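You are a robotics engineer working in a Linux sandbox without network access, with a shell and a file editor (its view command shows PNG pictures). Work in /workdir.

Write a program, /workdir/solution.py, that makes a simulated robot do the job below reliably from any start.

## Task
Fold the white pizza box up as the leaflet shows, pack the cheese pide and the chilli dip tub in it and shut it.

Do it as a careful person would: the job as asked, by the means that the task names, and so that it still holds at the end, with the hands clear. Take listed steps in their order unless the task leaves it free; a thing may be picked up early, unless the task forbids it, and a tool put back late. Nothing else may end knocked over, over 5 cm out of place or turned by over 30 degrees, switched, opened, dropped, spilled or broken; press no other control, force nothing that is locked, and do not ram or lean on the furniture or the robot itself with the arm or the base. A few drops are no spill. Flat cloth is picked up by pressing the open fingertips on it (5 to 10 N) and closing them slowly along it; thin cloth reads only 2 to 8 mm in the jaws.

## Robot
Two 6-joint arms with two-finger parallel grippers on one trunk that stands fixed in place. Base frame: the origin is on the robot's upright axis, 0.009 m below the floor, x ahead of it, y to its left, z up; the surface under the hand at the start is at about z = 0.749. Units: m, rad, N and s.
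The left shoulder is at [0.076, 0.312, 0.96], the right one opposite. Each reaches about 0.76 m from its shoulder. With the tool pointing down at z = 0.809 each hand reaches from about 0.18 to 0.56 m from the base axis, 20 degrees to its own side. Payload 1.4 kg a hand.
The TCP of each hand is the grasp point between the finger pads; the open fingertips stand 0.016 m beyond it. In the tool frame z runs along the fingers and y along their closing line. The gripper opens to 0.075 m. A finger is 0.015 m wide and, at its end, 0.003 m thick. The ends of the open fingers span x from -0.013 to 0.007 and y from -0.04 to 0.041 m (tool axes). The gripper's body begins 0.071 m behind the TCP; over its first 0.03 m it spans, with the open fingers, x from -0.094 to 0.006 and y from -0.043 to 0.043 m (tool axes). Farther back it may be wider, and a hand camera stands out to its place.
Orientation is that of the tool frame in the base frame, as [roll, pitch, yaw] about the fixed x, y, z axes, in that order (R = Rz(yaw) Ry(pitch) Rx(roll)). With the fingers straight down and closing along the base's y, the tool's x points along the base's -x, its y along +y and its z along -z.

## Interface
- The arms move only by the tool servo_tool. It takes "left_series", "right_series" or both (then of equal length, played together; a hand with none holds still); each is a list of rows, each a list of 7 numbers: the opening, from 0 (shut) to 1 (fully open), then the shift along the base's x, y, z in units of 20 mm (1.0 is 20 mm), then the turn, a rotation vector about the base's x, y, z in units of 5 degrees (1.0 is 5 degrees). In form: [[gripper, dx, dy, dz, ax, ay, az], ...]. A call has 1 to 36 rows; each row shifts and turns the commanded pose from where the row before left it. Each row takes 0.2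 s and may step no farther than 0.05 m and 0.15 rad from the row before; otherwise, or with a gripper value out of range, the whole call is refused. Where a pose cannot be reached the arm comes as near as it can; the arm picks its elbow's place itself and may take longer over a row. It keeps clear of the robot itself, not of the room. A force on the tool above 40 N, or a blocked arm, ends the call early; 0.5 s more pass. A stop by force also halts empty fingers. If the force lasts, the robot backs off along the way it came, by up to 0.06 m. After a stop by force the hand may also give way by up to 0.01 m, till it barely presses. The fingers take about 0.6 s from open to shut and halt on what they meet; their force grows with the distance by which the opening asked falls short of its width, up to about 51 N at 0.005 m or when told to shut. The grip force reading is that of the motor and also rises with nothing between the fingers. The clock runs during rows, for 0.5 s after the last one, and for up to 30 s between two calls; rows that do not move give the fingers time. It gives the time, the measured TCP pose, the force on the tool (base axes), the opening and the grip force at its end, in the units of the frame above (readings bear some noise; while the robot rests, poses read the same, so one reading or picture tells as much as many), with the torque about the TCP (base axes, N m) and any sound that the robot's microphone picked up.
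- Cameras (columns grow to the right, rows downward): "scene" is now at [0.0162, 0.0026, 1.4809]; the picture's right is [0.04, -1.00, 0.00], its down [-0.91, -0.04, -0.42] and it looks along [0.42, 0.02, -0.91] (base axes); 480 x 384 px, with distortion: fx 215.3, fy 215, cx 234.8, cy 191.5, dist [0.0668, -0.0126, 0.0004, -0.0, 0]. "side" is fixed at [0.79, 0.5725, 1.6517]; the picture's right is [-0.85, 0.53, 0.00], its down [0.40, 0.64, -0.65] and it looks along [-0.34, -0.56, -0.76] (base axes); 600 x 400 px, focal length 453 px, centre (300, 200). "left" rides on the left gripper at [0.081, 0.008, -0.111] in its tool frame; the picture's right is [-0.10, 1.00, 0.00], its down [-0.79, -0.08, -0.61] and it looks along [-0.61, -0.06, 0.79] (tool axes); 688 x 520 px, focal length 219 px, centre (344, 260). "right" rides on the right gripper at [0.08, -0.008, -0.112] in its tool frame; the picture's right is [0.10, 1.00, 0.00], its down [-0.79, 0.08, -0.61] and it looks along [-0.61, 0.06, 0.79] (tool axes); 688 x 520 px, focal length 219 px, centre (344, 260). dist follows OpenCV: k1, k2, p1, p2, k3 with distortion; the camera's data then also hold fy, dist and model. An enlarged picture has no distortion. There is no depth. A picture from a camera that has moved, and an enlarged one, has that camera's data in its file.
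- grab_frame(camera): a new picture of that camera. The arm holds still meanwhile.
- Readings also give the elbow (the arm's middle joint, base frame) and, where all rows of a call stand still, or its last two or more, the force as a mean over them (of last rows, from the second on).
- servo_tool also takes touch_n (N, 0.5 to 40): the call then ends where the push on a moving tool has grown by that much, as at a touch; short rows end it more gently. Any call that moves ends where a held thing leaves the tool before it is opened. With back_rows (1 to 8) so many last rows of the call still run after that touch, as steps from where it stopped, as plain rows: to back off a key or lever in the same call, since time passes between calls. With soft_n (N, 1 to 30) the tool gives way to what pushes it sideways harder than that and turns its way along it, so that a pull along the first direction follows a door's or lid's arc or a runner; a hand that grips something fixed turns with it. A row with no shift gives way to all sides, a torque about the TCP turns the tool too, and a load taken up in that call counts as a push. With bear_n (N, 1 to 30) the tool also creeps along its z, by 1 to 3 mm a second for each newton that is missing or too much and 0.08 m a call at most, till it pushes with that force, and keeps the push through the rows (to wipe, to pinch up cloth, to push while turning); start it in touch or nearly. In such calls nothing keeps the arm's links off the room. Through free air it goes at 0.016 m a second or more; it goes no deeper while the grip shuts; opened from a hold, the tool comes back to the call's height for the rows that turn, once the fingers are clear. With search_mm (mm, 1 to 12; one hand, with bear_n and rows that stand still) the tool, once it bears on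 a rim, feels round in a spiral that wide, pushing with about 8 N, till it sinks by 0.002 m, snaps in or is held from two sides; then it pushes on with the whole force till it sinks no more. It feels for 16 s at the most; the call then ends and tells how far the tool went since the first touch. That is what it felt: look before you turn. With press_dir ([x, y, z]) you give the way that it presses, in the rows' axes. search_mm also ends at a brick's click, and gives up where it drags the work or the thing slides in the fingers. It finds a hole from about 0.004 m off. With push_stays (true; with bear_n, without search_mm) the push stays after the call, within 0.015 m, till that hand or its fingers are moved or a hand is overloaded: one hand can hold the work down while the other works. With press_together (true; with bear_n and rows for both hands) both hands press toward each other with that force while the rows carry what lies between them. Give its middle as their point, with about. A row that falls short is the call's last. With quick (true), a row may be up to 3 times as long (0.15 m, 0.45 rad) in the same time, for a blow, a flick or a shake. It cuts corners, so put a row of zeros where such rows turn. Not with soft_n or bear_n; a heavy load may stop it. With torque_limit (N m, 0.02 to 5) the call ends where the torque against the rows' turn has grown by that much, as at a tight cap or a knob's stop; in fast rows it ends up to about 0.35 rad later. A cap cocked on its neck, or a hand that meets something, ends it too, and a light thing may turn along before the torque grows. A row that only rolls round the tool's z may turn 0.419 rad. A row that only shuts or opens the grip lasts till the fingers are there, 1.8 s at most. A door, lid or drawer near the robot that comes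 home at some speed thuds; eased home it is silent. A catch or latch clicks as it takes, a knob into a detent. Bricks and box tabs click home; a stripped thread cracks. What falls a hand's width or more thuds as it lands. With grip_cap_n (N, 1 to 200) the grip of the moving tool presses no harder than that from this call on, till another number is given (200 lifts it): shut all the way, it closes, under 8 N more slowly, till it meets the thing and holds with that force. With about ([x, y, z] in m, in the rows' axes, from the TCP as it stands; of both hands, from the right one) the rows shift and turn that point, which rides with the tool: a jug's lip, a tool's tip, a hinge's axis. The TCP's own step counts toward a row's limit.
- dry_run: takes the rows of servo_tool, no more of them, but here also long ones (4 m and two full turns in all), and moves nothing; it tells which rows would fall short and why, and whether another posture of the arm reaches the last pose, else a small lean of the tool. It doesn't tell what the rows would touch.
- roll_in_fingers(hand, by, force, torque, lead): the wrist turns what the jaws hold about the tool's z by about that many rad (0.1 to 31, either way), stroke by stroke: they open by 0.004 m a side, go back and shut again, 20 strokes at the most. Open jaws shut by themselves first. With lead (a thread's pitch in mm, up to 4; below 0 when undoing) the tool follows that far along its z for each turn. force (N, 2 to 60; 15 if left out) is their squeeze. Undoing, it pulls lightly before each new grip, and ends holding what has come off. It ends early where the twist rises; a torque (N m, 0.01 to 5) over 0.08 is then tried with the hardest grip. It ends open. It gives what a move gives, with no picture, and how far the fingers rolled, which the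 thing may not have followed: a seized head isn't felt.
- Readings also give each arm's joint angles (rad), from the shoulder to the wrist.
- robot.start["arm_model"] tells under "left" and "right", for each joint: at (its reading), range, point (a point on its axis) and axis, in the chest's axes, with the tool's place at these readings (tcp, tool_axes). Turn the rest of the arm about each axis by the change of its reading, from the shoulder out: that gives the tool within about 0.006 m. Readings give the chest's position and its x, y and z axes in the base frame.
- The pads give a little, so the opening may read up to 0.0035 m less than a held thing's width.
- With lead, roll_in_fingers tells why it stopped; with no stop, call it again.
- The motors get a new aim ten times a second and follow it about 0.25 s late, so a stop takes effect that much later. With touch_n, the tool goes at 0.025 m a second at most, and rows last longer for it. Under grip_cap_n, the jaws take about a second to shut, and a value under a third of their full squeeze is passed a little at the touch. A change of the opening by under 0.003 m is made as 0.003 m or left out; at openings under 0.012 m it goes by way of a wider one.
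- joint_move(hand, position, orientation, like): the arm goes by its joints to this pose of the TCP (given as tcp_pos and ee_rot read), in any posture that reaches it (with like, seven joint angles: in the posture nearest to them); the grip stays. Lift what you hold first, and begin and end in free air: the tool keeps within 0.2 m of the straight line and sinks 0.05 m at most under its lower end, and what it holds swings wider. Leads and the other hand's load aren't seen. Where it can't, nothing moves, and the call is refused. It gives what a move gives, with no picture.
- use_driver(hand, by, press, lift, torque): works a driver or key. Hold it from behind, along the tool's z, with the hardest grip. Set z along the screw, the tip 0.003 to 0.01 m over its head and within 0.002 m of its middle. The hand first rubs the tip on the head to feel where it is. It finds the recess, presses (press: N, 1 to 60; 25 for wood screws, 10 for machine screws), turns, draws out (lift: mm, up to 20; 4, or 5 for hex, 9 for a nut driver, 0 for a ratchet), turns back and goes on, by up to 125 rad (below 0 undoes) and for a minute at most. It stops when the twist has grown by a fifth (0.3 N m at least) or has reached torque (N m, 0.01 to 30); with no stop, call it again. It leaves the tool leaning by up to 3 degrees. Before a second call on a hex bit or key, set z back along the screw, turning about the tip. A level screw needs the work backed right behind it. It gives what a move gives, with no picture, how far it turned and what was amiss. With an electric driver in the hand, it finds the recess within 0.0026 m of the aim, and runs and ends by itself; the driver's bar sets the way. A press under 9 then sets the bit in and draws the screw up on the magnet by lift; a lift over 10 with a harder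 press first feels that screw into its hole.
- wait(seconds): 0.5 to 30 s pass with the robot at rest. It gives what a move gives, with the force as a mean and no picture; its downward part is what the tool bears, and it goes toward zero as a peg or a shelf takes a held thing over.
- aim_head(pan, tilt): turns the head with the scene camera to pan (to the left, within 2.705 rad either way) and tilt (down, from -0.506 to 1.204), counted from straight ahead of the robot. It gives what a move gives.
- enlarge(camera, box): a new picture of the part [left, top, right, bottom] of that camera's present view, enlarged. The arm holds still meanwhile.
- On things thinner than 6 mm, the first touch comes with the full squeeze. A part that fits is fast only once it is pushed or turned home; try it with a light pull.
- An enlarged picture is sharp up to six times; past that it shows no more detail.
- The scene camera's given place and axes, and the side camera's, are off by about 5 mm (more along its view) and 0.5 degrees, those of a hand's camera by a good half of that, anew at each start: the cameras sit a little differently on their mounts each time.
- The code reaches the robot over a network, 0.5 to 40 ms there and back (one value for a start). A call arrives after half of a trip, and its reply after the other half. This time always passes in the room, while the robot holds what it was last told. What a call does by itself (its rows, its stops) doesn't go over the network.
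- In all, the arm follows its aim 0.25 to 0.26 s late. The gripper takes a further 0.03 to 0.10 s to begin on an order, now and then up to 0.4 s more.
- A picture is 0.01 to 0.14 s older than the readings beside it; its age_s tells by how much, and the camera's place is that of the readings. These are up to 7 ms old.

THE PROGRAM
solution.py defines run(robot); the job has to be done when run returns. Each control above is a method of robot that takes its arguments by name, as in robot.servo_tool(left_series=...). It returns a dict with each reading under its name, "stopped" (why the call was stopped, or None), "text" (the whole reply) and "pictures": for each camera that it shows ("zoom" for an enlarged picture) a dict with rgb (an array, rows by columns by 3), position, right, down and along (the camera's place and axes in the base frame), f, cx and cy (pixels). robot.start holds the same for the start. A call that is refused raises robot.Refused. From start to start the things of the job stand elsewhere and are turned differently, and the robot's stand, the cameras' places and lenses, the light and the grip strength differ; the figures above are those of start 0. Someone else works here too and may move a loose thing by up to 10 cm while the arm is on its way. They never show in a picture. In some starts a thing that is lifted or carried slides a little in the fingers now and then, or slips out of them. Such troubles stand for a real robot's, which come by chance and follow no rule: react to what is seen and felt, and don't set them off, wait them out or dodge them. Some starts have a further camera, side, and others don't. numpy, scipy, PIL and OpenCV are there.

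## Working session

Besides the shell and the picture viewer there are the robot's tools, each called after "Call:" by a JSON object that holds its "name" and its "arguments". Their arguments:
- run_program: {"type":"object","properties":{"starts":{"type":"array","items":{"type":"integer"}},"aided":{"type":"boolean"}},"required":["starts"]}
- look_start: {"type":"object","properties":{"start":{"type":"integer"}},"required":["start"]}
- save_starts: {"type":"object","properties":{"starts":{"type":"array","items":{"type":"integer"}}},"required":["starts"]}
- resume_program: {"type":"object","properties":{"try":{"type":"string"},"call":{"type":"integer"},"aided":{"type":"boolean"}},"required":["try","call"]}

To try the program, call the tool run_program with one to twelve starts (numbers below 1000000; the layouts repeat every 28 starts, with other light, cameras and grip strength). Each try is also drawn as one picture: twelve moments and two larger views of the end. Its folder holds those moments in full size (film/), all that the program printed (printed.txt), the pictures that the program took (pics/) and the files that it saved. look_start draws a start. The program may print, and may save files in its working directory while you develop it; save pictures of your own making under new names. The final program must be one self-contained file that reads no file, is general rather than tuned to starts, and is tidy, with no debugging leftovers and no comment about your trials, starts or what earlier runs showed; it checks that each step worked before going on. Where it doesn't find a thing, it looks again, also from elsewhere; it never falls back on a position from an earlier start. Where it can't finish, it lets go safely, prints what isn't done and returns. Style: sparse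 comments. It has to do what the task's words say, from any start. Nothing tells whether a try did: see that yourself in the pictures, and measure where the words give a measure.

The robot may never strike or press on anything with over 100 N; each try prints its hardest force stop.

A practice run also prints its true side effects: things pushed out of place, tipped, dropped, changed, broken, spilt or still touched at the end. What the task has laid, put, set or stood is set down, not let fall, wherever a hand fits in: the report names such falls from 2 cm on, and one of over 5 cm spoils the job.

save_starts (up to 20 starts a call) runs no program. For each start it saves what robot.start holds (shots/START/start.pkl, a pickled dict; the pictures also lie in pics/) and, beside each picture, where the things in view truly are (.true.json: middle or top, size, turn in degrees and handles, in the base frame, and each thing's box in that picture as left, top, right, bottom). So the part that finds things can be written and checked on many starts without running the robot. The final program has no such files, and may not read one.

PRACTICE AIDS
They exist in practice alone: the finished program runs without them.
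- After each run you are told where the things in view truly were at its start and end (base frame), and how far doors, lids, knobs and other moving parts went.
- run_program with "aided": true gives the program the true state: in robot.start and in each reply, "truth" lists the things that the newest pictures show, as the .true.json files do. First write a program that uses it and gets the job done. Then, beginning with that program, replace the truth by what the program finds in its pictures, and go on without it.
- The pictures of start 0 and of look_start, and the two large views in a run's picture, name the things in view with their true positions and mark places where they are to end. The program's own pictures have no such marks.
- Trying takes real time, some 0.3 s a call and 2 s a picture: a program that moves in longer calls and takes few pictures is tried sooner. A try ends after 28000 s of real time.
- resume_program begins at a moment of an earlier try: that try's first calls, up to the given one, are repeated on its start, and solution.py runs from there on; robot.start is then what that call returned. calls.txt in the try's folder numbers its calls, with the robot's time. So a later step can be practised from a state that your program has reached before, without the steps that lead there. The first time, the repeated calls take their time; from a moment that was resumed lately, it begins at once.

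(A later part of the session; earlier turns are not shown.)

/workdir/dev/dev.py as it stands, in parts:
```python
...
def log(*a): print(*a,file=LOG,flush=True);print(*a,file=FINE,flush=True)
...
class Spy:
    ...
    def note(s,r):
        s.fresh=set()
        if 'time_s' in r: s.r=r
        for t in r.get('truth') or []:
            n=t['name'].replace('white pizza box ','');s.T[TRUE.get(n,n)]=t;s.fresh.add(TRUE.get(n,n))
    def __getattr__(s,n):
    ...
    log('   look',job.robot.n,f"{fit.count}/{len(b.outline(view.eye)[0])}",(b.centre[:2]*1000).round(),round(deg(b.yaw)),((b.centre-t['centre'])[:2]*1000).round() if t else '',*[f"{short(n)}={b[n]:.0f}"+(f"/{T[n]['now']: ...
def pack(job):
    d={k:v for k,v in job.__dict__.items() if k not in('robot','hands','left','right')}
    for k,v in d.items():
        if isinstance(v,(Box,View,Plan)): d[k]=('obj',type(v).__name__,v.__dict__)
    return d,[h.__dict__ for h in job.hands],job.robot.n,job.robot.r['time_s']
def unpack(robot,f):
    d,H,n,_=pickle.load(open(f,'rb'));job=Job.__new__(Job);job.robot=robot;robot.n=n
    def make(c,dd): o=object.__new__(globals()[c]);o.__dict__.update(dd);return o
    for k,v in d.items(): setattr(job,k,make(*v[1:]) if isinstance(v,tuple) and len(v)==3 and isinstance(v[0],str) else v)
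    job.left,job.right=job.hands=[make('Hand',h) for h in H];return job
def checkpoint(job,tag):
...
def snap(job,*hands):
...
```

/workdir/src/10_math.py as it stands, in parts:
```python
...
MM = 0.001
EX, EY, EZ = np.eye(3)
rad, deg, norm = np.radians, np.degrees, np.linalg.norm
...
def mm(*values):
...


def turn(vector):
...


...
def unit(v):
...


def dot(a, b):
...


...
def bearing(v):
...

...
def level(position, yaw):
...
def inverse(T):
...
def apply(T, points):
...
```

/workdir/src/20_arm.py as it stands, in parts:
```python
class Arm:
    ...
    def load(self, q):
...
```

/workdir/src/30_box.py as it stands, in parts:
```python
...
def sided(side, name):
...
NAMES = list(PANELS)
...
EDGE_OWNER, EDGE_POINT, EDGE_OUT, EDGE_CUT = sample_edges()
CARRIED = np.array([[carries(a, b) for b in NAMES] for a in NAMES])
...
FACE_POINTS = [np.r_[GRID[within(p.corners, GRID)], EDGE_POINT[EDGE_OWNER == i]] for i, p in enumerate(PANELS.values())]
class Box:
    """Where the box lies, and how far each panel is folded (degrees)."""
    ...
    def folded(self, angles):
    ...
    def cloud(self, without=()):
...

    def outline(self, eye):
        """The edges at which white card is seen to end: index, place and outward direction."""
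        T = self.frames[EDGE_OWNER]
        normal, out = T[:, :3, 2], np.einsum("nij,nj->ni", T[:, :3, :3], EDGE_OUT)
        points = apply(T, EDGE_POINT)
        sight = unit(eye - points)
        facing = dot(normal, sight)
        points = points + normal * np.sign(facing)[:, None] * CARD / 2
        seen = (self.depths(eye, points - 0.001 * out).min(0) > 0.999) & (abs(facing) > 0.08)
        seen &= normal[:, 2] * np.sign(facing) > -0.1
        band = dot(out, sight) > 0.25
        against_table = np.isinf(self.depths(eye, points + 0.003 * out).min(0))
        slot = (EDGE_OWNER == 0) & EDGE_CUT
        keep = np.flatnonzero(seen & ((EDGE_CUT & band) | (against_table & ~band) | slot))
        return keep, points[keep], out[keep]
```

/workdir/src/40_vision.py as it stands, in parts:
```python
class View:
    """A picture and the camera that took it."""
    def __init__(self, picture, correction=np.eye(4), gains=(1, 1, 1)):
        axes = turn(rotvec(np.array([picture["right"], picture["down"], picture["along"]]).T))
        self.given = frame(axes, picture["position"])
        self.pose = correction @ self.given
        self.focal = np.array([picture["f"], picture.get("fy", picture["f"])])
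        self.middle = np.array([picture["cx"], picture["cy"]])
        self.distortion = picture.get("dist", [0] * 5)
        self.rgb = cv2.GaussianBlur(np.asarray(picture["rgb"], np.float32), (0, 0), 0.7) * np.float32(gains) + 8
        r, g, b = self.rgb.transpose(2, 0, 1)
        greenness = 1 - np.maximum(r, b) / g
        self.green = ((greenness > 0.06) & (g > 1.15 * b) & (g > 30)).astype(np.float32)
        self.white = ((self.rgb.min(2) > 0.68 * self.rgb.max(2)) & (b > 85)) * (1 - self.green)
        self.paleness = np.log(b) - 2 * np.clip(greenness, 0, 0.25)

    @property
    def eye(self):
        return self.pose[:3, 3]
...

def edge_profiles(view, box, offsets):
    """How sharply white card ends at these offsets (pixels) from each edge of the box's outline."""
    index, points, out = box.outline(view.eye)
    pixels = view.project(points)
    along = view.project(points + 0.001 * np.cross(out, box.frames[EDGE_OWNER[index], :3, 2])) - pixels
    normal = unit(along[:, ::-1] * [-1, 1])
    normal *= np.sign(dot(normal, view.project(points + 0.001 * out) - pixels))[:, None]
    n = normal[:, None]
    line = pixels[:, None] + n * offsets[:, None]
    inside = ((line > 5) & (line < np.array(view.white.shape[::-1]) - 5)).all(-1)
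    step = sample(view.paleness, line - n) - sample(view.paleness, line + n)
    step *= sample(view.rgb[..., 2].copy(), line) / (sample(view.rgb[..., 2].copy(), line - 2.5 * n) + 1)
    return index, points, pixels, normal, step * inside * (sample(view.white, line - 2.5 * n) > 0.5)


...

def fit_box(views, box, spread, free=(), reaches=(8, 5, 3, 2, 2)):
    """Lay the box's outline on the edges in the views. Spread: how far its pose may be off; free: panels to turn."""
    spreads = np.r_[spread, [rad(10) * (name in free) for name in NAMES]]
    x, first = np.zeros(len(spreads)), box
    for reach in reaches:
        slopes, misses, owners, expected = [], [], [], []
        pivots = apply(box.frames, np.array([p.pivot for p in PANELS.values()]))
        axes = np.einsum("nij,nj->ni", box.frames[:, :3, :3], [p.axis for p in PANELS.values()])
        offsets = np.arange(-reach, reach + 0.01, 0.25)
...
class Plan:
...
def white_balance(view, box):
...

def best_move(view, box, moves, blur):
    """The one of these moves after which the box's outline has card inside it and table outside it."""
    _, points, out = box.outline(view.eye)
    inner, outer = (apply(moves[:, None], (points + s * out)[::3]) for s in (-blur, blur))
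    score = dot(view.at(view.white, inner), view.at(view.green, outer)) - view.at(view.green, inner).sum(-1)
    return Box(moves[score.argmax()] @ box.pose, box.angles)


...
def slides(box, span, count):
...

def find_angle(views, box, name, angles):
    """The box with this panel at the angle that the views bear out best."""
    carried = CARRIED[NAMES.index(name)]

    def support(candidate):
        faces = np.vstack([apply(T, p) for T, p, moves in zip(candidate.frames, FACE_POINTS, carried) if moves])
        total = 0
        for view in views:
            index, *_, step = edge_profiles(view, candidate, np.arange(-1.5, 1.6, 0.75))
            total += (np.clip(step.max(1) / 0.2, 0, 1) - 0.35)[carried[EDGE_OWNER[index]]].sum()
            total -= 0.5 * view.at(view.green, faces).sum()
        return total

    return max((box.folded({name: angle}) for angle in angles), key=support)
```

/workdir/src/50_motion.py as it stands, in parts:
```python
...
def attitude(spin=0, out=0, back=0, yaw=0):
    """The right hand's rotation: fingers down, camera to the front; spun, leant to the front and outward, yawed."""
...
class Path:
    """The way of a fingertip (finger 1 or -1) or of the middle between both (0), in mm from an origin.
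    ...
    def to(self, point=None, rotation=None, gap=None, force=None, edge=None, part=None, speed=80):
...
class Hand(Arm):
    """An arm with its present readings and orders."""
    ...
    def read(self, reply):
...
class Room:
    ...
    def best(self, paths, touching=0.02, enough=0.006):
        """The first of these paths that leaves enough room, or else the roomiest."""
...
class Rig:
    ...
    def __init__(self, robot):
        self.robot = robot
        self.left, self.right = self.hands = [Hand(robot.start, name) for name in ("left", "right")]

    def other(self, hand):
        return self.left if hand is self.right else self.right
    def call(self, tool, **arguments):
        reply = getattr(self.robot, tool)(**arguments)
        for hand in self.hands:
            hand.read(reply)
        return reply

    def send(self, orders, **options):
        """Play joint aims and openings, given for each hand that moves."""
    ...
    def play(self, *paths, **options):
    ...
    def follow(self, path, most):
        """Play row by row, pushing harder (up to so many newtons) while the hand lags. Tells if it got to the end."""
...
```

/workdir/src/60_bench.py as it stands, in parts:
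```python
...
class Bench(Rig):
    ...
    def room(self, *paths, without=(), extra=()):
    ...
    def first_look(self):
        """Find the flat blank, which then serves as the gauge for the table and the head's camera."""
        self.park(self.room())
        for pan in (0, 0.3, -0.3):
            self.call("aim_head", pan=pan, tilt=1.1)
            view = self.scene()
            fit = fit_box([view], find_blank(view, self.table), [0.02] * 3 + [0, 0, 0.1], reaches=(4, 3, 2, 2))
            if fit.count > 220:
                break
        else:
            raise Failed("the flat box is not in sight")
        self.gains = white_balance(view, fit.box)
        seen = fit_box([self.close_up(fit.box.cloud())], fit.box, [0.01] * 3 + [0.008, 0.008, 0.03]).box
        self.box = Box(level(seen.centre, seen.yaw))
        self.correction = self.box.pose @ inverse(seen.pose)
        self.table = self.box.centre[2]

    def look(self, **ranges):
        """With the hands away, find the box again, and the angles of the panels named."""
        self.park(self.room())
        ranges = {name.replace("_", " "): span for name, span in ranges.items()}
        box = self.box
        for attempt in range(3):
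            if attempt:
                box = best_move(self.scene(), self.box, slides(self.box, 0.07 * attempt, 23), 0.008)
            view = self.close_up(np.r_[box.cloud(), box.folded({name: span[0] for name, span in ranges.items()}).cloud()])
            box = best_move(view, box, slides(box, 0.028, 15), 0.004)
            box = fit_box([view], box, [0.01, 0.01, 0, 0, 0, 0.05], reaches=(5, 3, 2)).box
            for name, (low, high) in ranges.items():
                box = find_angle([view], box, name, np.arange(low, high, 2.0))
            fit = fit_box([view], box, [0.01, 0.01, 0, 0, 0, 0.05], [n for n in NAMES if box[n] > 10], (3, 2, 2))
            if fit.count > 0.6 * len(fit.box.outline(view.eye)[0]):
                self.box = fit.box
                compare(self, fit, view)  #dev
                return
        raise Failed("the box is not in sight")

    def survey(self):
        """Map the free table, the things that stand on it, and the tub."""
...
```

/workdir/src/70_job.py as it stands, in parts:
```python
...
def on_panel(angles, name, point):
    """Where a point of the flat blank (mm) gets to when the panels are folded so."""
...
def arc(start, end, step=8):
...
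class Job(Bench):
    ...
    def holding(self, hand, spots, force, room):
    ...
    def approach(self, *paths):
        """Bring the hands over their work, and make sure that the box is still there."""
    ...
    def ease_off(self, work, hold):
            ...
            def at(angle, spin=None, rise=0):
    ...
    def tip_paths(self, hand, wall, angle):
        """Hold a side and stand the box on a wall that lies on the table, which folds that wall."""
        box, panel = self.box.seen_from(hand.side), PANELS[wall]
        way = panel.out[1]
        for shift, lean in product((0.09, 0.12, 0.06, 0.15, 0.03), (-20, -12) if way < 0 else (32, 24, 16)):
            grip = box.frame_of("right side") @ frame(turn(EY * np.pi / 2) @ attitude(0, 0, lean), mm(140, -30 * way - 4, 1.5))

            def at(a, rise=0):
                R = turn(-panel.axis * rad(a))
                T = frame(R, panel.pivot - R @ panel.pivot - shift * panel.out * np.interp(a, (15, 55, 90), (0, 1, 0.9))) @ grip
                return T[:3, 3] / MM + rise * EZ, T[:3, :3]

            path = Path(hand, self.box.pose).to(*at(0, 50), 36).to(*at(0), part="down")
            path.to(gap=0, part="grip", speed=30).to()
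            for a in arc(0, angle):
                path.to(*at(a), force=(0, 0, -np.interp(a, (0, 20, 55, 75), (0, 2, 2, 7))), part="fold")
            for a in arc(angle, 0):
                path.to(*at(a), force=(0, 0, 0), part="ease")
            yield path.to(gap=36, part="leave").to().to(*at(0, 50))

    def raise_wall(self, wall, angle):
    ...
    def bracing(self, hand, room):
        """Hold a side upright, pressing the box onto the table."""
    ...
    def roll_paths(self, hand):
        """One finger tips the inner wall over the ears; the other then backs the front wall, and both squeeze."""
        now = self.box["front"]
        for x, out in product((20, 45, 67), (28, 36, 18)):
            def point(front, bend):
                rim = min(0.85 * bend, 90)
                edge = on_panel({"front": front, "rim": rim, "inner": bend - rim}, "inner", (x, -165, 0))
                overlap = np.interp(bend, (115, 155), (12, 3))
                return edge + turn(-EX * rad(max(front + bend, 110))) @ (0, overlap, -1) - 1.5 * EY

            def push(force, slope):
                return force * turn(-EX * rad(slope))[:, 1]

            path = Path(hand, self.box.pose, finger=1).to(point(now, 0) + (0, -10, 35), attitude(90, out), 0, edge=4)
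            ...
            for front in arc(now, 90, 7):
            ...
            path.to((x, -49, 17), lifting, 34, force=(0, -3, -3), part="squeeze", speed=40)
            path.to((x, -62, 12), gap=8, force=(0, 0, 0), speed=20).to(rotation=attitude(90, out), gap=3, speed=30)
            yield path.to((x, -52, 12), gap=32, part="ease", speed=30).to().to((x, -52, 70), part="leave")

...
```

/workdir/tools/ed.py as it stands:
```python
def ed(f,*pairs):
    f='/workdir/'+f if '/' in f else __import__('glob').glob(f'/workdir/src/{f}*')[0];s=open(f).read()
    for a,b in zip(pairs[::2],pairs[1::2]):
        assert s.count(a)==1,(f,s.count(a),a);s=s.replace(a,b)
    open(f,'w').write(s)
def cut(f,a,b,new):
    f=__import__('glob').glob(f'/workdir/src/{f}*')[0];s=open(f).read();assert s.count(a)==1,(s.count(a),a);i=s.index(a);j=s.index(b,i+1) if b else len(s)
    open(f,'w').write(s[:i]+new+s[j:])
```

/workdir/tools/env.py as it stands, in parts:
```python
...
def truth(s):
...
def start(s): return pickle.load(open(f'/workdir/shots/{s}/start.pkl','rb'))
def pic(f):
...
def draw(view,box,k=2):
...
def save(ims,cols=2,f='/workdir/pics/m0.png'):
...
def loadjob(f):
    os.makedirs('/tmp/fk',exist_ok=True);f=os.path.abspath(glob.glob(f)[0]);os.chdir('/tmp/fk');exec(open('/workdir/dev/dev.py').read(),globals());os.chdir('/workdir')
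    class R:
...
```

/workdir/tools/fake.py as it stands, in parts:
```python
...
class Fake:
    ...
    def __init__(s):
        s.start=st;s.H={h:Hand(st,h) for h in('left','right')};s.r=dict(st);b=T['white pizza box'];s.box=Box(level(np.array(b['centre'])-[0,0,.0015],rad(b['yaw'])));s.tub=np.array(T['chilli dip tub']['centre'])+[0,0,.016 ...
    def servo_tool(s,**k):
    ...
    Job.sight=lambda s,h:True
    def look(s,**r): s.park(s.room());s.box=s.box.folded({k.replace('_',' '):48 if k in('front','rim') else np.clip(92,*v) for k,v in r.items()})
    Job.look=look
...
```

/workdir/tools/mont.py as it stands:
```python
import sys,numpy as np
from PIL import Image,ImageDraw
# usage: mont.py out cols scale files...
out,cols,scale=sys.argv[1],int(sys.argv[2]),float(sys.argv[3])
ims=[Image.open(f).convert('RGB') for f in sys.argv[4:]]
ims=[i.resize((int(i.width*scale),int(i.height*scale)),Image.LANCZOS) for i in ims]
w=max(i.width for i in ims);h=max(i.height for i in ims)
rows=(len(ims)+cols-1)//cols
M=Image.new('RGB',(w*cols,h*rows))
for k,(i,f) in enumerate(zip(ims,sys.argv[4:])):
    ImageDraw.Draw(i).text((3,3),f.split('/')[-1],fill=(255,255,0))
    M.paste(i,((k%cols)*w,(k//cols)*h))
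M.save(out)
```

```bash
cd /workdir && python3 - <<'E'
exec(open('tools/ed.py').read())
ed('50','''        self.left, self.right = self.hands = [Hand(robot.start, name) for name in ("left", "right")]
''','''        self.left, self.right = self.hands = [Hand(robot.start, name) for name in ("left", "right")]
        self.clicks = 0
''','''            hand.read(reply)
        return reply
''','''            hand.read(reply)
        self.clicks += "".join(re.findall(r"heard:.*", reply["text"])).count("click")
        return reply
''')
ed('dev/dev.py',"job=Job.__new__(Job);job.robot=robot;robot.n=n","job=Job.__new__(Job);job.robot=robot;robot.n=n;job.clicks=0")
cut('70','            path.to((x, -62, 12), gap=8',None,'''            path.to((x, -50, 14), gap=24, force=(0, 0, -2), speed=15).to((x, -62, 14), gap=13, speed=12)
            path.to((x, -62, 20), attitude(90, out), force=(0, 0, 0), part="grip", speed=30).to((x, -64, 20), gap=0).to().to()
            path.to(force=(0, 0, -12), part="seat").to((x, -65, 12), force=(0, 0, -22), speed=8).to()
            path.to(force=(0, 0, 0), part="ease").to(gap=26).to()
            yield path.to((x, -65, 70), part="leave")

    def roll_front(self):
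        work = self.room(without=["front"]).best(p for pair in zip(*map(self.roll_paths, self.hands)) for p in pair)
        hold = self.bracing(self.other(work.hand), self.room(work))
        self.approach(work, hold)
        self.play(work["down"], hold["press"], grip_cap_n=40)
        self.play(work["tip"])
        self.clicks = 0
        self.follow(work["fold"], 16)
        self.play(work["squeeze"])
        for squeeze in (15, 10, 22):
            self.play(work["grip"], grip_cap_n=squeeze)
            self.play(work["seat"])
            if self.clicks:
                break
        self.ease_off(work, hold)
        self.box = self.box.folded({"front": 90, "rim": 82, "inner": 98, "left side": 89, "right side": 89})
        self.look()

    def shift_paths(self, hand, goal):
        move = inverse(self.box.pose) @ goal
        for x, out in product((0, 40), (15, 30)):
            point = apply(move, mm(hand.side * x, -68, 28)) / MM * [hand.side, 1, 1]
            path = Path(hand, self.box.pose).to((x, -68, 70), attitude(90, out), 36).to((x, -68, 28), part="down")
            path.to(gap=0, part="grip").to().to()
            path.to(point, attitude(90, out, 0, hand.side * deg(bearing(move[:3, 0]))), part="slide", speed=50).to()
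            yield path.to(gap=30, part="leave").to().to(point + 45 * EZ)

    def shift_box(self):
        """Slide the box by its front wall to where both hands reach the lid."""
        self.survey()
        x, y, yaw = np.array(list(product(np.arange(0.32, 0.42, 0.005), np.arange(-0.16, 0.08, 0.01), range(-12, 13, 3)))).T
        poses = level(np.c_[x, y, 0 * x + self.table], rad(yaw - 90))
        front = apply(poses[:, None], mm((-123, -73, 0), (123, -73, 0)))
        outline = apply(poses[:, None] @ inverse(self.box.pose), self.box.cloud()[::7])
        cost = ((x - 0.32) / 0.02) ** 2 + (y / 0.04) ** 2 + (yaw / 6) ** 2
        cost += (np.maximum(self.plan.at(self.overhang, front).max(-1) + 0.008, 0) / 0.003) ** 2
        cost += (np.maximum(0.035 - self.plan.at(self.space, outline).min(-1), 0) / 0.005) ** 2
        goal = poses[cost.argmin()]
        log("  shift to", goal[:2, 3], deg(bearing(goal[:3, 0])))  #dev
        work = self.room(without=["base"]).best(p for pair in zip(*(self.shift_paths(h, goal) for h in self.hands)) for p in pair)
        self.approach(work)
        self.play(work["down"])
        self.play(work["grip"], grip_cap_n=20)
        self.play(work["slide"])
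        self.play(work["leave"])
        self.box = Box(goal, self.box.angles)
        self.look()

    def wing_paths(self, hand):
        """One finger lifts the lid by a wing and folds that; the other gets behind the lid, and both pinch it flat."""
        now = self.box["back"]
        for lean, swing in ((40, 45), (46, 45), (33, 45), (40, 35), (30, 35)):
            def point(back, lid, wing, place):
                return on_panel({"back": back, "lid": lid + self.box["lid"], "right wing": wing}, "right wing", place)

            def under_edge(back, lid, wing):
                return point(back, lid, wing, (153.7, 167, 0)) - (17 * np.sin(rad(lean)), -8, 17 * np.cos(rad(lean)))

            first = under_edge(now, 0, 0) - 4 * turn(EX * rad(now))[:, 2]
            path = Path(hand, self.box.pose, finger=1).to(first + (35, 0, 50), attitude(-90, lean), 0, edge=6)
            path.to(first + (28, 0, 0), part="down").to(first, speed=40)
            for back in arc(now, 91):
                path.to(under_edge(back, 4, 5), force=2 * turn(EX * rad(back))[:, 2] - EX, part="lift", speed=50)
            for wing in (15, 28):
                path.to(under_edge(91, 7, wing), force=(-1.5, -2.7, 0), part="fold")
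            path.to(point(91, 7, 32, (142.5, 155, -2)), attitude(-90, lean, 0, swing), 42, speed=110)
            for wing in arc(45, 125, 12):
                force = -4 * np.sin(rad(wing)), -max(4 * np.cos(rad(wing)), 2), 0
                path.to(point(90, 4, wing, (142.5, 155, 0)), force=force)
            for wing in arc(130, 170, 10):
                yaw = np.interp(wing, (125, 170), (swing, 4))
                gap = (25 * np.sin(rad(wing)) + 5) / np.cos(rad(yaw))
                force = -4 * np.sin(rad(wing)), -2, 0
                path.to(point(90, 2, wing, (142.5, 155, 0)), attitude(-90, lean, 0, yaw), gap, force, part="squeeze", speed=40)
            path.to(gap=0).to()
            path.to(point(90, 0, 0, (97, 155, 0)) - (0, 70, 0), gap=70, force=(0, -2, 0), part="ease")
            for back in arc(90, 52):
                last = point(back, 0, 0, (117.5, 178, 0)) - (20, 66, 20 / np.tan(rad(lean)))
                path.to(last, force=(0, (52 - back) / 20, 0))
            yield path.to(last + (45, 0, 10), part="leave").to(last + (55, 0, 50))

    def fold_wing(self, hand):
        name = sided(hand.side, "wing")
        work = self.room(without=["back"]).best(self.wing_paths(hand))
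        upright = self.box.folded({"back": 95}).cloud()
        hold = self.holding(self.other(hand), [(x, y) for x in (10, 35, 60) for y in (0, -20)], 22, self.room(work, extra=[upright]))
        self.approach(hold, work)
        self.play(work["down"], hold["press"], grip_cap_n=35)
        self.play(work["lift"])
        self.follow(work["fold"], 9)
        snap(self, "scene")  #dev
        self.play(work["squeeze"])
        self.call("wait", seconds=10)
        self.ease_off(work, hold)
        self.box = self.box.folded({"back": 52, name: 95})
        self.look(back=(15, 90), **{name: (0, 130)})
''')
ed('70','''                path.to(*at(a), force=(0, 0, 0), part="ease")
            yield path.to(gap=36, part="leave")''','''                path.to(*at(a), force=(0, 0, -np.interp(a, (0, 25), (9, 0))), part="ease")
            yield path.to().to(force=(0, 0, 0)).to(gap=36, part="leave")''')
E
tools/build <<'E'
def script(job,resumed):
    job.roll_front()
    checkpoint(job,'rolled')
    job.raise_wall('back',60)
    job.shift_box()
    checkpoint(job,'back')
    job.fold_wing(job.right)
    checkpoint(job,'wing')
E
sed -i "s/48 if k in('front','rim') else np.clip(92,\*v)/48 if k in('front','rim') else (22 if v[0]==0 else 50) if k=='back' else np.clip(92,*v)/" tools/fake.py; sed -i 's/s.r=dict(st);/s.r=dict(st);s.r.setdefault("text","");/' tools/fake.py; tools/fk 25 runs/030_start25/cp295_603.pkl; python3 -c "
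import pickle;print(pickle.load(open('shots/25/start.pkl','rb'))['arm_model']['right']['range'])"
```

```text
 plan left 7 #2 plan right 6 #0 == CP 325 rolled t 38 real 0 plan left 5 #18 plan left 18 #0 == CP 341 back t 61 real 1 plan right 6 #0 plan left 11 #22 == CP 365 wing t 91 real 2 
[[-2.58309, 3.01942], [-1.53589, 2.05949], [0.0, 0.0], [0.03491, 3.05433], [-1.53589, 1.53589], [0.03491, 3.10669], [-2.05949, 2.05949]]
```

Call:
{"name": "resume_program", "arguments": {"try": "030_start25", "call": 295, "aided": true}}

```text
start 25: the program ran to its end; ended at 701 s after 56 calls; force stops 0; side effects: none; picture: runs/036_start25/film.png
truly, at the start (base frame, m): white pizza box middle [0.47, -0.112, 0.747], turned -96.0 degrees; cheese pide middle [0.39, 0.215, 0.763], turned -36.0 degrees; white pizza box inside top [0.471, -0.112, 0.749], turned -96.0 degrees; chilli dip tub middle [0.371, -0.325, 0.762], turned -95.0 degrees; white pizza box right front ear middle [0.359, -0.246, 0.747], turned to -0.0 degrees (shut 90.0, open 0.0); white pizza box left front ear middle [0.388, 0.041, 0.747], turned to -0.0 degrees (shut 90.0, open 0.0); white pizza box inner wall middle [0.325, -0.097, 0.747], turned to 0.0 degrees (shut 90.0, open 0.0); white pizza box right side middle [0.455, -0.256, 0.747], turned to 0.0 degrees (shut 90.0, open 0.0); white pizza box wall top middle [0.35, -0.1, 0.747], turned to -0.0 degrees (shut 90.0, open 0.0); white pizza box front wall middle [0.376, -0.103, 0.747], turned to -0.0 degrees (shut 90.0, open 0.0); white pizza box left side middle [0.484, 0.031, 0.747], turned to 0.0 degrees (shut 90.0, open 0.0); pide board middle [0.39, 0.215, 0.749], turned -124.0 degrees; white pizza box right back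 ear middle [0.548, -0.265, 0.747], turned to 0.0 degrees (shut 90.0, open 0.0); white pizza box back wall middle [0.563, -0.122, 0.747], turned to -0.0 degrees (shut 90.0, open 0.0); white pizza box left back ear middle [0.578, 0.021, 0.747], turned to 0.0 degrees (shut 90.0, open 0.0); white pizza box right lid wing middle [0.641, -0.265, 0.747], turned to 0.0 degrees (shut 90.0, open 0.0)
truly, at the end (base frame, m): white pizza box middle [0.365, -0.076, 0.747], turned -100.0 degrees; cheese pide middle [0.39, 0.215, 0.763], turned -36.0 degrees; white pizza box inside top [0.367, -0.076, 0.749], turned -100.0 degrees; chilli dip tub middle [0.41, -0.376, 0.762], turned -96.0 degrees; white pizza box right side middle [0.344, -0.196, 0.77], turned to 89.7 degrees (shut 90.0, open 0.0); white pizza box right front ear middle [0.282, -0.156, 0.77], turned to 89.6 degrees (shut 90.0, open 0.0); pide board middle [0.39, 0.215, 0.749], turned -124.0 degrees; white pizza box right back ear middle [0.415, -0.182, 0.77], turned to 92.1 degrees (shut 90.0, open 0.0); white pizza box right lid wing middle [0.518, -0.238, 0.789], turned to 0.8 degrees (shut 90.0, open 0.0)
truly, parts that move: white pizza box right front ear turns from 90 (shut) to 0 (open) degrees: -0 at the start, -0 to 113.8 on the way, 89.6 at the end; white pizza box left front ear turns from 90 (shut) to 0 (open) degrees: -0 at the start, -0 to 103.7 on the way, 89.9 at the end; white pizza box inner wall turns from 90 (shut) to 0 (open) degrees: 0 at the start, 0 to 110.1 on the way, 102.4 at the end; white pizza box right side turns from 90 (shut) to 0 (open) degrees: 0 at the start, 0 to 91.7 on the way, 89.7 at the end; white pizza box wall top turns from 90 (shut) to 0 (open) degrees: -0 at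 the start, -0 to 96.7 on the way, 76.5 at the end; white pizza box front wall turns from 90 (shut) to 0 (open) degrees: -0 at the start, -0 to 91.6 on the way, 89.6 at the end; white pizza box left side turns from 90 (shut) to 0 (open) degrees: 0 at the start, 0 to 91.7 on the way, 88.4 at the end; white pizza box right back ear turns from 90 (shut) to 0 (open) degrees: 0 at the start, 0 to 92.6 on the way, 92.1 at the end
```

```bash
cd /workdir && tools/fine ' l.fold'
```

```text
resume /workdir/runs/030_start25/cp295_603.pkl
 sight left 222 1.1
 l.down (19 -156 48) e(-1 2 1) F(0 0 -1) r.press (120 10 3) e(-2 2 0) F(0 0 -20) g2 RS=91
 l.tip (18 -68 86) e(-2 3 2) F(0 2 -1) front=90 rim=5 inner=4
 l.squeeze (19 -58 20) e(-1 4 6) F(-1 0 -3) g17 front=91 rim=70 inner=101 LS=89 box+[-2 0 0 1 0]
 l.grip (20 -61 21) e(0 3 1) F(-1 1 -2) g12 inner=106
 l.seat (19 -62 12) e(-1 3 0) F(1 0 -22) g12 
 l.grip (23 -57 14) e(3 7 -6) F(1 0 2) g15 rim=73 inner=98
 l.seat (22 -57 6) e(2 8 -6) F(2 -1 -18) g16 
 l.grip (25 -63 11) e(5 1 -9) F(1 0 3) g9 rim=70 inner=110 box+[ 0 0 4 -1 2]
 l.seat (23 -64 7) e(3 1 -5) F(1 -1 -20) g9 rim=72 inner=108 box+[ 0 0 -4 0 -2]
 l.ease (23 -60 9) e(3 5 -3) F(0 0 0) rim=74 inner=104
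 l.leave (23 -64 65) e(3 1 -5) F(0 0 1) 
 r.leave (124 7 66) e(0 -1 -4) F(0 0 2) box+[1 3 0 0 0]
 look 335 233/356 [363. -80.] -100 [-3. -1.] front=93/90 rim=82/76 inner=98/103 RS=89/90 RF=91/90 RB=92/93 LS=87/88 LF=89/90 LB=90/89
== CP 335 rolled t 665 real 107
 sight left 193 2.7
 l.down (121 -32 21) e(-1 2 1) F(0 0 0) g35 
 l.grip (123 -33 19) e(1 1 -1) F(0 0 1) g2 box+[0 1 3 0 1]
 l.ease (125 -35 21) e(3 -1 1) F(-1 1 -2) g2 rim=76 inner=102 back=23 box+[ 77 -7 -57 -1 -51]
 l.leave (125 -33 67) e(2 1 -3) F(0 -1 2) box+[ 0 0 -3 0 -1]
ERROR Failed('the box is not in sight') [('raise_wall', 1235), ('look', 865)]
```

```bash
cd /workdir && ls runs/036_start25/pics/*.png; python3 tools/mont.py pics/m0.png 2 1 $(ls runs/036_start25/pics/*zoom.png | tail -4 | head -2)
```

```text
runs/036_start25/pics/354_zoom.png
runs/036_start25/pics/357_left.png
runs/036_start25/pics/395_zoom.png
runs/036_start25/pics/399_left.png
runs/036_start25/pics/403_scene.png
runs/036_start25/pics/408_zoom.png
runs/036_start25/pics/409_scene.png
runs/036_start25/pics/410_zoom.png
runs/036_start25/pics/411_scene.png
runs/036_start25/pics/412_zoom.png
```

View /workdir/pics/m0.png

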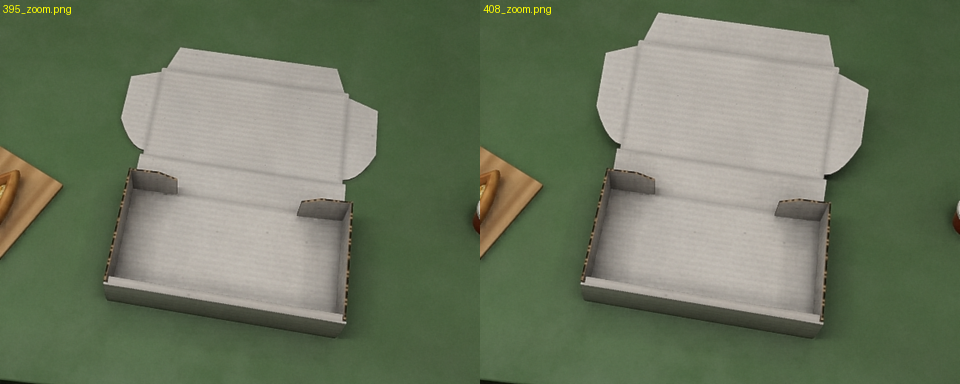

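```bash
cd /workdir && python3 - <<'E'
exec(open('tools/ed.py').read())
ed('30','''    def outline(self, eye):
''','''    def cuts(self, eye):
        """The cut edges that show their brown core: index and place."""
        T = self.frames[EDGE_OWNER]
        points, out = apply(T, EDGE_POINT), np.einsum("nij,nj->ni", T[:, :3, :3], EDGE_OUT)
        depths = np.where(np.arange(len(NAMES))[:, None] == EDGE_OWNER, np.inf, self.depths(eye, points))
        keep = np.flatnonzero(EDGE_CUT & (dot(out, unit(eye - points)) > 0.45) & (depths.min(0) > 0.999))
        return keep, points[keep]

    def outline(self, eye, skip=()):
''','''        band = dot(out, sight) > 0.25
''','''        seen &= ~CARRIED[[NAMES.index(name) for name in skip]].any(0)[EDGE_OWNER]
        band = dot(out, sight) > 0.25
''')
ed('40','''        self.paleness = np.log(b) - 2 * np.clip(greenness, 0, 0.25)
''','''        self.paleness = np.log(b) - 2 * np.clip(greenness, 0, 0.25)
        brown = cv2.GaussianBlur(np.log(r / g), (0, 0), 0.8)
        self.cuts = np.clip(cv2.morphologyEx(brown, cv2.MORPH_TOPHAT, np.ones((7, 7))) / 0.07 - 0.3, 0, 1) * (brown > -0.05)
''','def edge_profiles(view, box, offsets):','def edge_profiles(view, box, offsets, skip=()):',
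'''    index, points, out = box.outline(view.eye)
''','''    index, points, out = box.outline(view.eye, skip)
''','reaches=(8, 5, 3, 2, 2)):','reaches=(8, 5, 3, 2, 2), skip=()):','edge_profiles(view, box, offsets)\n','edge_profiles(view, box, offsets, skip)\n',
'def best_move(view, box, moves, blur):','def best_move(view, box, moves, blur, skip=()):','_, points, out = box.outline(view.eye)','_, points, out = box.outline(view.eye, skip)')
cut('40','def find_angle(',None,'''def support(view, box, name):
    """How well the view bears out this panel and those that hang on it."""
    carried = CARRIED[NAMES.index(name)]
    faces = np.vstack([apply(T, points) for T, points, moves in zip(box.frames, FACE_POINTS, carried) if moves])
    index, *_, step = edge_profiles(view, box, np.arange(-1.5, 1.6, 0.75))
    cuts, points = box.cuts(view.eye)
    edges = (np.clip(step.max(1) / 0.2, 0, 1) - 0.35)[carried[EDGE_OWNER[index]] & ~np.isin(index, cuts)]
    cores = (view.at(cv2.dilate(view.cuts, np.ones((3, 3))), points) - 0.35)[carried[EDGE_OWNER[cuts]]]
    return edges.sum() + 2 * cores.sum() - 0.5 * view.at(view.green, faces).sum()


def find_angle(view, box, name, low, high):
    for step in (4.0, 1.5):
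        box = max((box.folded({name: angle}) for angle in np.arange(low, high + 0.1, step)), key=lambda b: support(view, b, name))
        low, high = box[name] - 3, box[name] + 3
    return box


def find_box(view, box, ranges):
    """The box near where it was, and the angles of the panels for which ranges are given."""
    spread = [0.01, 0.01, 0, 0, 0, 0.05]
    box = best_move(view, box, slides(box, 0.028, 15), 0.004, ranges)
    box = fit_box([view], box, spread, reaches=(5, 3, 2), skip=ranges).box
    for name, span in ranges.items():
        box = find_angle(view, box, name, *span)
    return fit_box([view], box, spread, ranges, (3, 2, 2))


''')
cut('60','            box = best_move(view, box, slides(box, 0.028, 15), 0.004)','            if fit.count >','''            fit = find_box(view, box, ranges)
            keep_look(self, box, ranges)  #dev
''')
ed('dev/dev.py','def pack(job):','''def keep_look(job,box,ranges):
    pickle.dump((job.robot.zoom,job.correction,job.gains,box.pose,box.angles,ranges,{k:v for k,v in job.robot.T.items()},job.robot.fresh),open(f'look{job.robot.n}.pkl','wb'))
def pack(job):''',"        if 'time_s' in r: s.r=r\n","        if 'time_s' in r: s.r=r\n        if 'zoom' in r.get('pictures',{}): s.zoom=r['pictures']['zoom']\n")
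E
for r in 025 026 027 030 034; do echo $r; ls runs/${r}_start25/pics/*zoom.png | xargs -n1 basename | tr '\n' ' '; echo; grep look runs/${r}_start25/log.txt; done
```

```text
025
162_zoom.png 206_zoom.png 237_zoom.png 267_zoom.png 297_zoom.png 329_zoom.png 358_zoom.png 
   look 169 399/419 [372. -84.] -95 [-4. -1.] RS=77/77 LS=82/84
   look 197 372/420 [372. -84.] -95 [-4. -1.] RS=85/86 LS=82/84
   look 225 379/417 [381. -75.] -98 [-3. -1.] RS=85/86 LS=82/84
   look 253 384/415 [378. -68.] -98 [-3. -1.] RS=85/86 LS=82/84
   look 283 388/411 [395. -83.] -106 [-3. -1.] RS=85/86 LS=83/84 LF=6/7
   look 311 377/409 [376. -90.] -105 [-4. -1.] RS=85/86 LS=83/84 LF=6/7
026
239_zoom.png 253_zoom.png 267_zoom.png 280_zoom.png 295_zoom.png 308_zoom.png 321_zoom.png 
   look 209 415/429 [372. -84.] -95 [-4. -1.] RS=84/85 RF=47/51 LS=82/84
   look 221 395/416 [373. -85.] -95 [-3. -1.] RS=85/85 RF=47/51 RB=84/84 LS=82/84
   look 233 396/423 [373. -85.] -95 [-4. -1.] RS=84/85 RF=47/51 RB=93/93 LS=82/84
   look 246 391/429 [373. -85.] -95 [-4. -1.] RS=84/85 RF=47/51 RB=93/93 LS=81/82 LF=91/91
   look 258 387/435 [373. -85.] -95 [-3. -1.] RS=84/85 RF=47/51 RB=92/93 LS=80/81 LF=92/91 LB=83/83
   look 270 387/435 [372. -85.] -95 [-4. -1.] RS=84/85 RF=47/51 RB=93/93 LS=78/79 LF=91/91 LB=90/90
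027
322_zoom.png 337_zoom.png 349_zoom.png 
   look 283 385/437 [372. -85.] -96 [-4. -1.] RS=83/84 RF=43/90 RB=93/93 LS=78/79 LF=91/91 LB=90/90
   look 295 389/436 [359. -82.] -99 [-4. -1.] front=39/38 RS=83/84 RF=43/89 RB=93/93 LS=76/78 LF=90/89 LB=87/87
030
338_zoom.png 350_zoom.png 375_zoom.png 410_zoom.png 412_zoom.png 424_zoom.png 
   look 295 394/461 [362. -83.] -99 [-3. -1.] front=41/40 RS=83/84 RF=91/89 RB=93/93 LS=76/77 LF=89/89 LB=90/89
   look 318 370/501 [368. -81.] -98 [-3. -1.] front=42/34 rim=58/5 inner=0/43 RS=84/84 RF=91/89 RB=93/93 LS=76/77 LF=93/89 LB=91/89
   look 354 274/376 [424. -80.] -98 [-4. -1.] front=95/20 rim=90/5 inner=90/56 RS=84/84 RF=92/89 RB=92/92 LS=78/79 LF=90/90 LB=89/89
   look 366 276/378 [425. -80.] -98 [-3. -1.] front=95/20 rim=90/5 inner=90/56 RS=84/84 RF=92/89 RB=92/92 LS=78/79 LF=90/90 LB=89/89
034
354_zoom.png 399_zoom.png 
   look 339 221/344 [358. -82.] -99 [-3. -1.] front=97/53 rim=91/57 inner=91/55 RS=86/87 RF=92/90 RB=92/93 LS=93/84 LF=89/88 LB=85/89
```

```bash
cd /workdir && cat > exp/t_look.py <<'E'
exec(open('tools/env.py').read())
job=loadjob('runs/036_start25/cp335*');job0=loadjob('runs/025_start25/cp197*')
def T(f,box,**r):
    v=View(pic(f'runs/{f[:3]}_start25/pics/{f[4:]}_zoom.png'),job.correction,job.gains);r={k.replace('_',' '):s for k,s in r.items()};t=time.time()
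    fit=find_box(v,box,r);b=fit.box
    print(f,fit.count,len(b.outline(v.eye)[0]),b.centre[:2]*1000,round(deg(b.yaw)),{k:(round(b[k]),round(support(v,b,k))) for k in r},round(time.time()-t,1));return v,b
v,b=T('036_408',job.box,back=(0,90))
B=job0.box
T('026_239',B,right_side=(60,110),right_front_ear=(-15,140));B=B.folded({'right front ear':50})
T('026_253',B,right_side=(60,110),right_back_ear=(-15,140));B=B.folded({'right back ear':93})
T('026_280',B,left_side=(60,110),left_front_ear=(-15,140));B=B.folded({'left front ear':91})
T('026_295',B,left_side=(60,110),left_back_ear=(-15,140));B=B.folded({'left back ear':90,'left side':79})
v2,b2=T('027_322',B,right_side=(60,110),right_front_ear=(-15,140))
T('025_162',job0.box.folded({'right side':0}),right_side=(0,150),right_front_ear=(-16,6),right_back_ear=(-16,6))
for f in ('034_399','036_395'):
    v3,b3=T(f,job.box);print(support(v3,b3,'front'));T(f,job.box,front=(20,95),rim=(0,90),inner=(0,105))
save([draw(v,b,1),np.dstack([v2.cuts*255]*3).astype(np.uint8)])
E
python3 exp/t_look.py
```

```text
036_408 166 354 [380.732 -80.073] -100 {'back': (13, 41)} 0.4
026_239 401 434 [372.367 -84.169] -95 {'right side': (85, 12), 'right front ear': (-10, 17)} 0.8
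026_253 424 459 [372.437 -84.314] -95 {'right side': (84, 29), 'right back ear': (-10, 15)} 0.8
026_280 402 447 [372.882 -85.057] -95 {'left side': (82, -3), 'left front ear': (-1, 1)} 0.8
026_295 397 450 [372.776 -84.938] -95 {'left side': (81, -3), 'left back ear': (0, 1)} 0.8
027_322 390 434 [372.511 -84.568] -96 {'right side': (84, 9), 'right front ear': (49, 14)} 0.8
025_162 346 420 [371.803 -79.044] -95 {'right side': (77, 5), 'right front ear': (-1, 13), 'right back ear': (-1, 0)} 0.8
034_399 198 356 [357.893 -84.365] -98 {} 0.2
-5.9398165
034_399 263 360 [358.23  -82.665] -98 {'front': (51, 50), 'rim': (20, 44), 'inner': (96, 46)} 0.9
036_395 233 356 [362.677 -79.724] -100 {} 0.2
-98.68079
036_395 232 283 [362.683 -79.707] -100 {'front': (82, -88), 'rim': (-4, 3), 'inner': (79, 5)} 0.9
```

View /workdir/pics/m0.png

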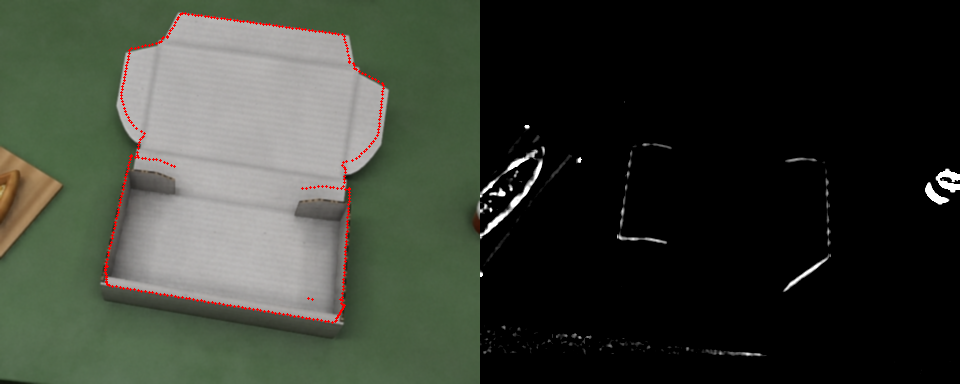

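```bash
cd /workdir && cat > exp/t_col.py <<'E'
exec(open('tools/env.py').read())
job=loadjob('runs/036_start25/cp335*')
ims=[]
for f in ('036_408','027_337'):
    v=View(pic(f'runs/{f[:3]}_start25/pics/{f[4:]}_zoom.png'),job.correction,job.gains)
    r,g,b=v.rgb.transpose(2,0,1);G=1-np.maximum(r,b)/g
    ims+=[cv2.applyColorMap(np.uint8(np.clip(G/0.3,0,1)*255),cv2.COLORMAP_JET)[...,::-1]]
    if f=='036_408':
        for y in range(296,326,2): print(y,v.rgb[y,200].round(),G[y,200].round(2),end=' | ')
        print()
        for x in range(340,356): print(x,v.rgb[250:262,x].mean(0).round(),end=' | ')
        print()
        for y in range(194,208): print(y,v.rgb[y,325:337].mean(0).round(),end=' | ')
save(ims)
print()
for s in range(28):
    st=start(s);v=View(st['pictures']['scene']);T=truth(s)['white pizza box'];b=Box(level(np.array(T['centre'])-[0,0,.0015],rad(T['yaw'])));v=View(st['pictures']['scene'],gains=white_balance(v,b))
    P=apply(b.pose,(EDGE_POINT+0.02*EDGE_OUT)[EDGE_CUT&(EDGE_OWNER>0)]);c=v.at(v.rgb,P)[v.at(v.green,P)>.9];G=1-np.maximum(c[:,0],c[:,2])/c[:,1]
    print(s,np.median(c,0).round(),np.percentile(G,[10,50,90]).round(2),np.median(v.at(v.rgb,b.cloud())).round(),end=' ;; ')
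E
python3 exp/t_col.py
```

```text
296 [180. 178. 177.] -0.01 | 298 [176. 174. 172.] -0.01 | 300 [137. 137. 133.] -0.0 | 302 [84. 85. 77.] 0.02 | 304 [81. 86. 76.] 0.05 | 306 [77. 81. 71.] 0.05 | 308 [72. 76. 66.] 0.05 | 310 [68. 72. 62.] 0.06 | 312 [65. 68. 58.] 0.05 | 314 [57. 61. 50.] 0.06 | 316 [55. 63. 50.] 0.13 | 318 [71. 85. 67.] 0.16 | 320 [74. 90. 69.] 0.17 | 322 [76. 92. 73.] 0.18 | 324 [79. 96. 74.] 0.18 | 
340 [124. 122. 119.] | 341 [128. 126. 123.] | 342 [133. 131. 128.] | 343 [138. 135. 130.] | 344 [138. 132. 124.] | 345 [119. 110.  98.] | 346 [89. 80. 65.] | 347 [71. 68. 52.] | 348 [64. 69. 53.] | 349 [61. 72. 55.] | 350 [60. 73. 55.] | 351 [60. 74. 56.] | 352 [61. 75. 56.] | 353 [61. 76. 56.] | 354 [63. 77. 58.] | 355 [64. 79. 59.] | 
194 [173. 171. 170.] | 195 [173. 172. 170.] | 196 [173. 171. 171.] | 197 [173. 171. 170.] | 198 [170. 168. 166.] | 199 [146. 142. 138.] | 200 [111. 103.  95.] | 201 [108.  98.  87.] | 202 [116. 108.  98.] | 203 [114. 108. 102.] | 204 [110. 107. 102.] | 205 [110. 108. 104.] | 206 [109. 106. 103.] | 207 [106. 103. 100.] | 
0 [109. 138. 101.] [0.16 0.2  0.22] 227.0 ;; 1 [127. 157. 114.] [0.17 0.19 0.2 ] 238.0 ;; 2 [130. 155. 111.] [0.13 0.15 0.18] 236.0 ;; 3 [132. 161. 115.] [0.15 0.17 0.19] 255.0 ;; 4 [109. 138. 102.] [0.2  0.21 0.23] 227.0 ;; 5 [134. 165. 122.] [0.16 0.18 0.21] 234.0 ;; 6 [127. 156. 115.] [0.17 0.19 0.21] 245.0 ;; 7 [ 92. 116.  86.] [0.17 0.2  0.22] 188.0 ;; 8 [103. 130.  94.] [0.19 0.21 0.22] 210.0 ;; 9 [ 95. 121.  89.] [0.2  0.21 0.22] 189.0 ;; 10 [119. 150. 111.] [0.15 0.2  0.22] 222.0 ;; 11 [127. 154. 112.] [0.15 0.17 0.19] 252.0 ;; 12 [109. 138.  99.] [0.15 0.2  0.23] 198.0 ;; 13 [122. 151. 114.] [0.15 0.19 0.22] 230.0 ;; 14 [181. 217. 159.] [0.14 0.17 0.2 ] 262.0 ;; 15 [109. 137. 102.] [0.18 0.2  0.22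] 224.0 ;; 16 [127. 158. 118.] [0.18 0.2  0.21] 241.0 ;; 17 [122. 151. 111.] [0.18 0.19 0.21] 244.0 ;; 18 [128. 154. 111.] [0.15 0.17 0.19] 243.0 ;; 19 [113. 142. 105.] [0.19 0.2  0.22] 231.0 ;; 20 [110. 139.  97.] [0.16 0.19 0.22] 220.0 ;; 21 [146. 168. 120.] [0.09 0.12 0.14] 251.0 ;; 22 [109. 136. 100.] [0.17 0.19 0.2 ] 221.0 ;; 23 [112. 141. 104.] [0.18 0.2  0.22] 229.0 ;; 24 [125. 155. 113.] [0.16 0.18 0.21] 234.0 ;; 25 [ 89. 110.  83.] [0.16 0.2  0.22] 176.0 ;; 26 [117. 144. 104.] [0.15 0.19 0.21] 233.0 ;; 27 [107. 132.  97.] [0.17 0.19 0.21] 219.0 ;; 
```

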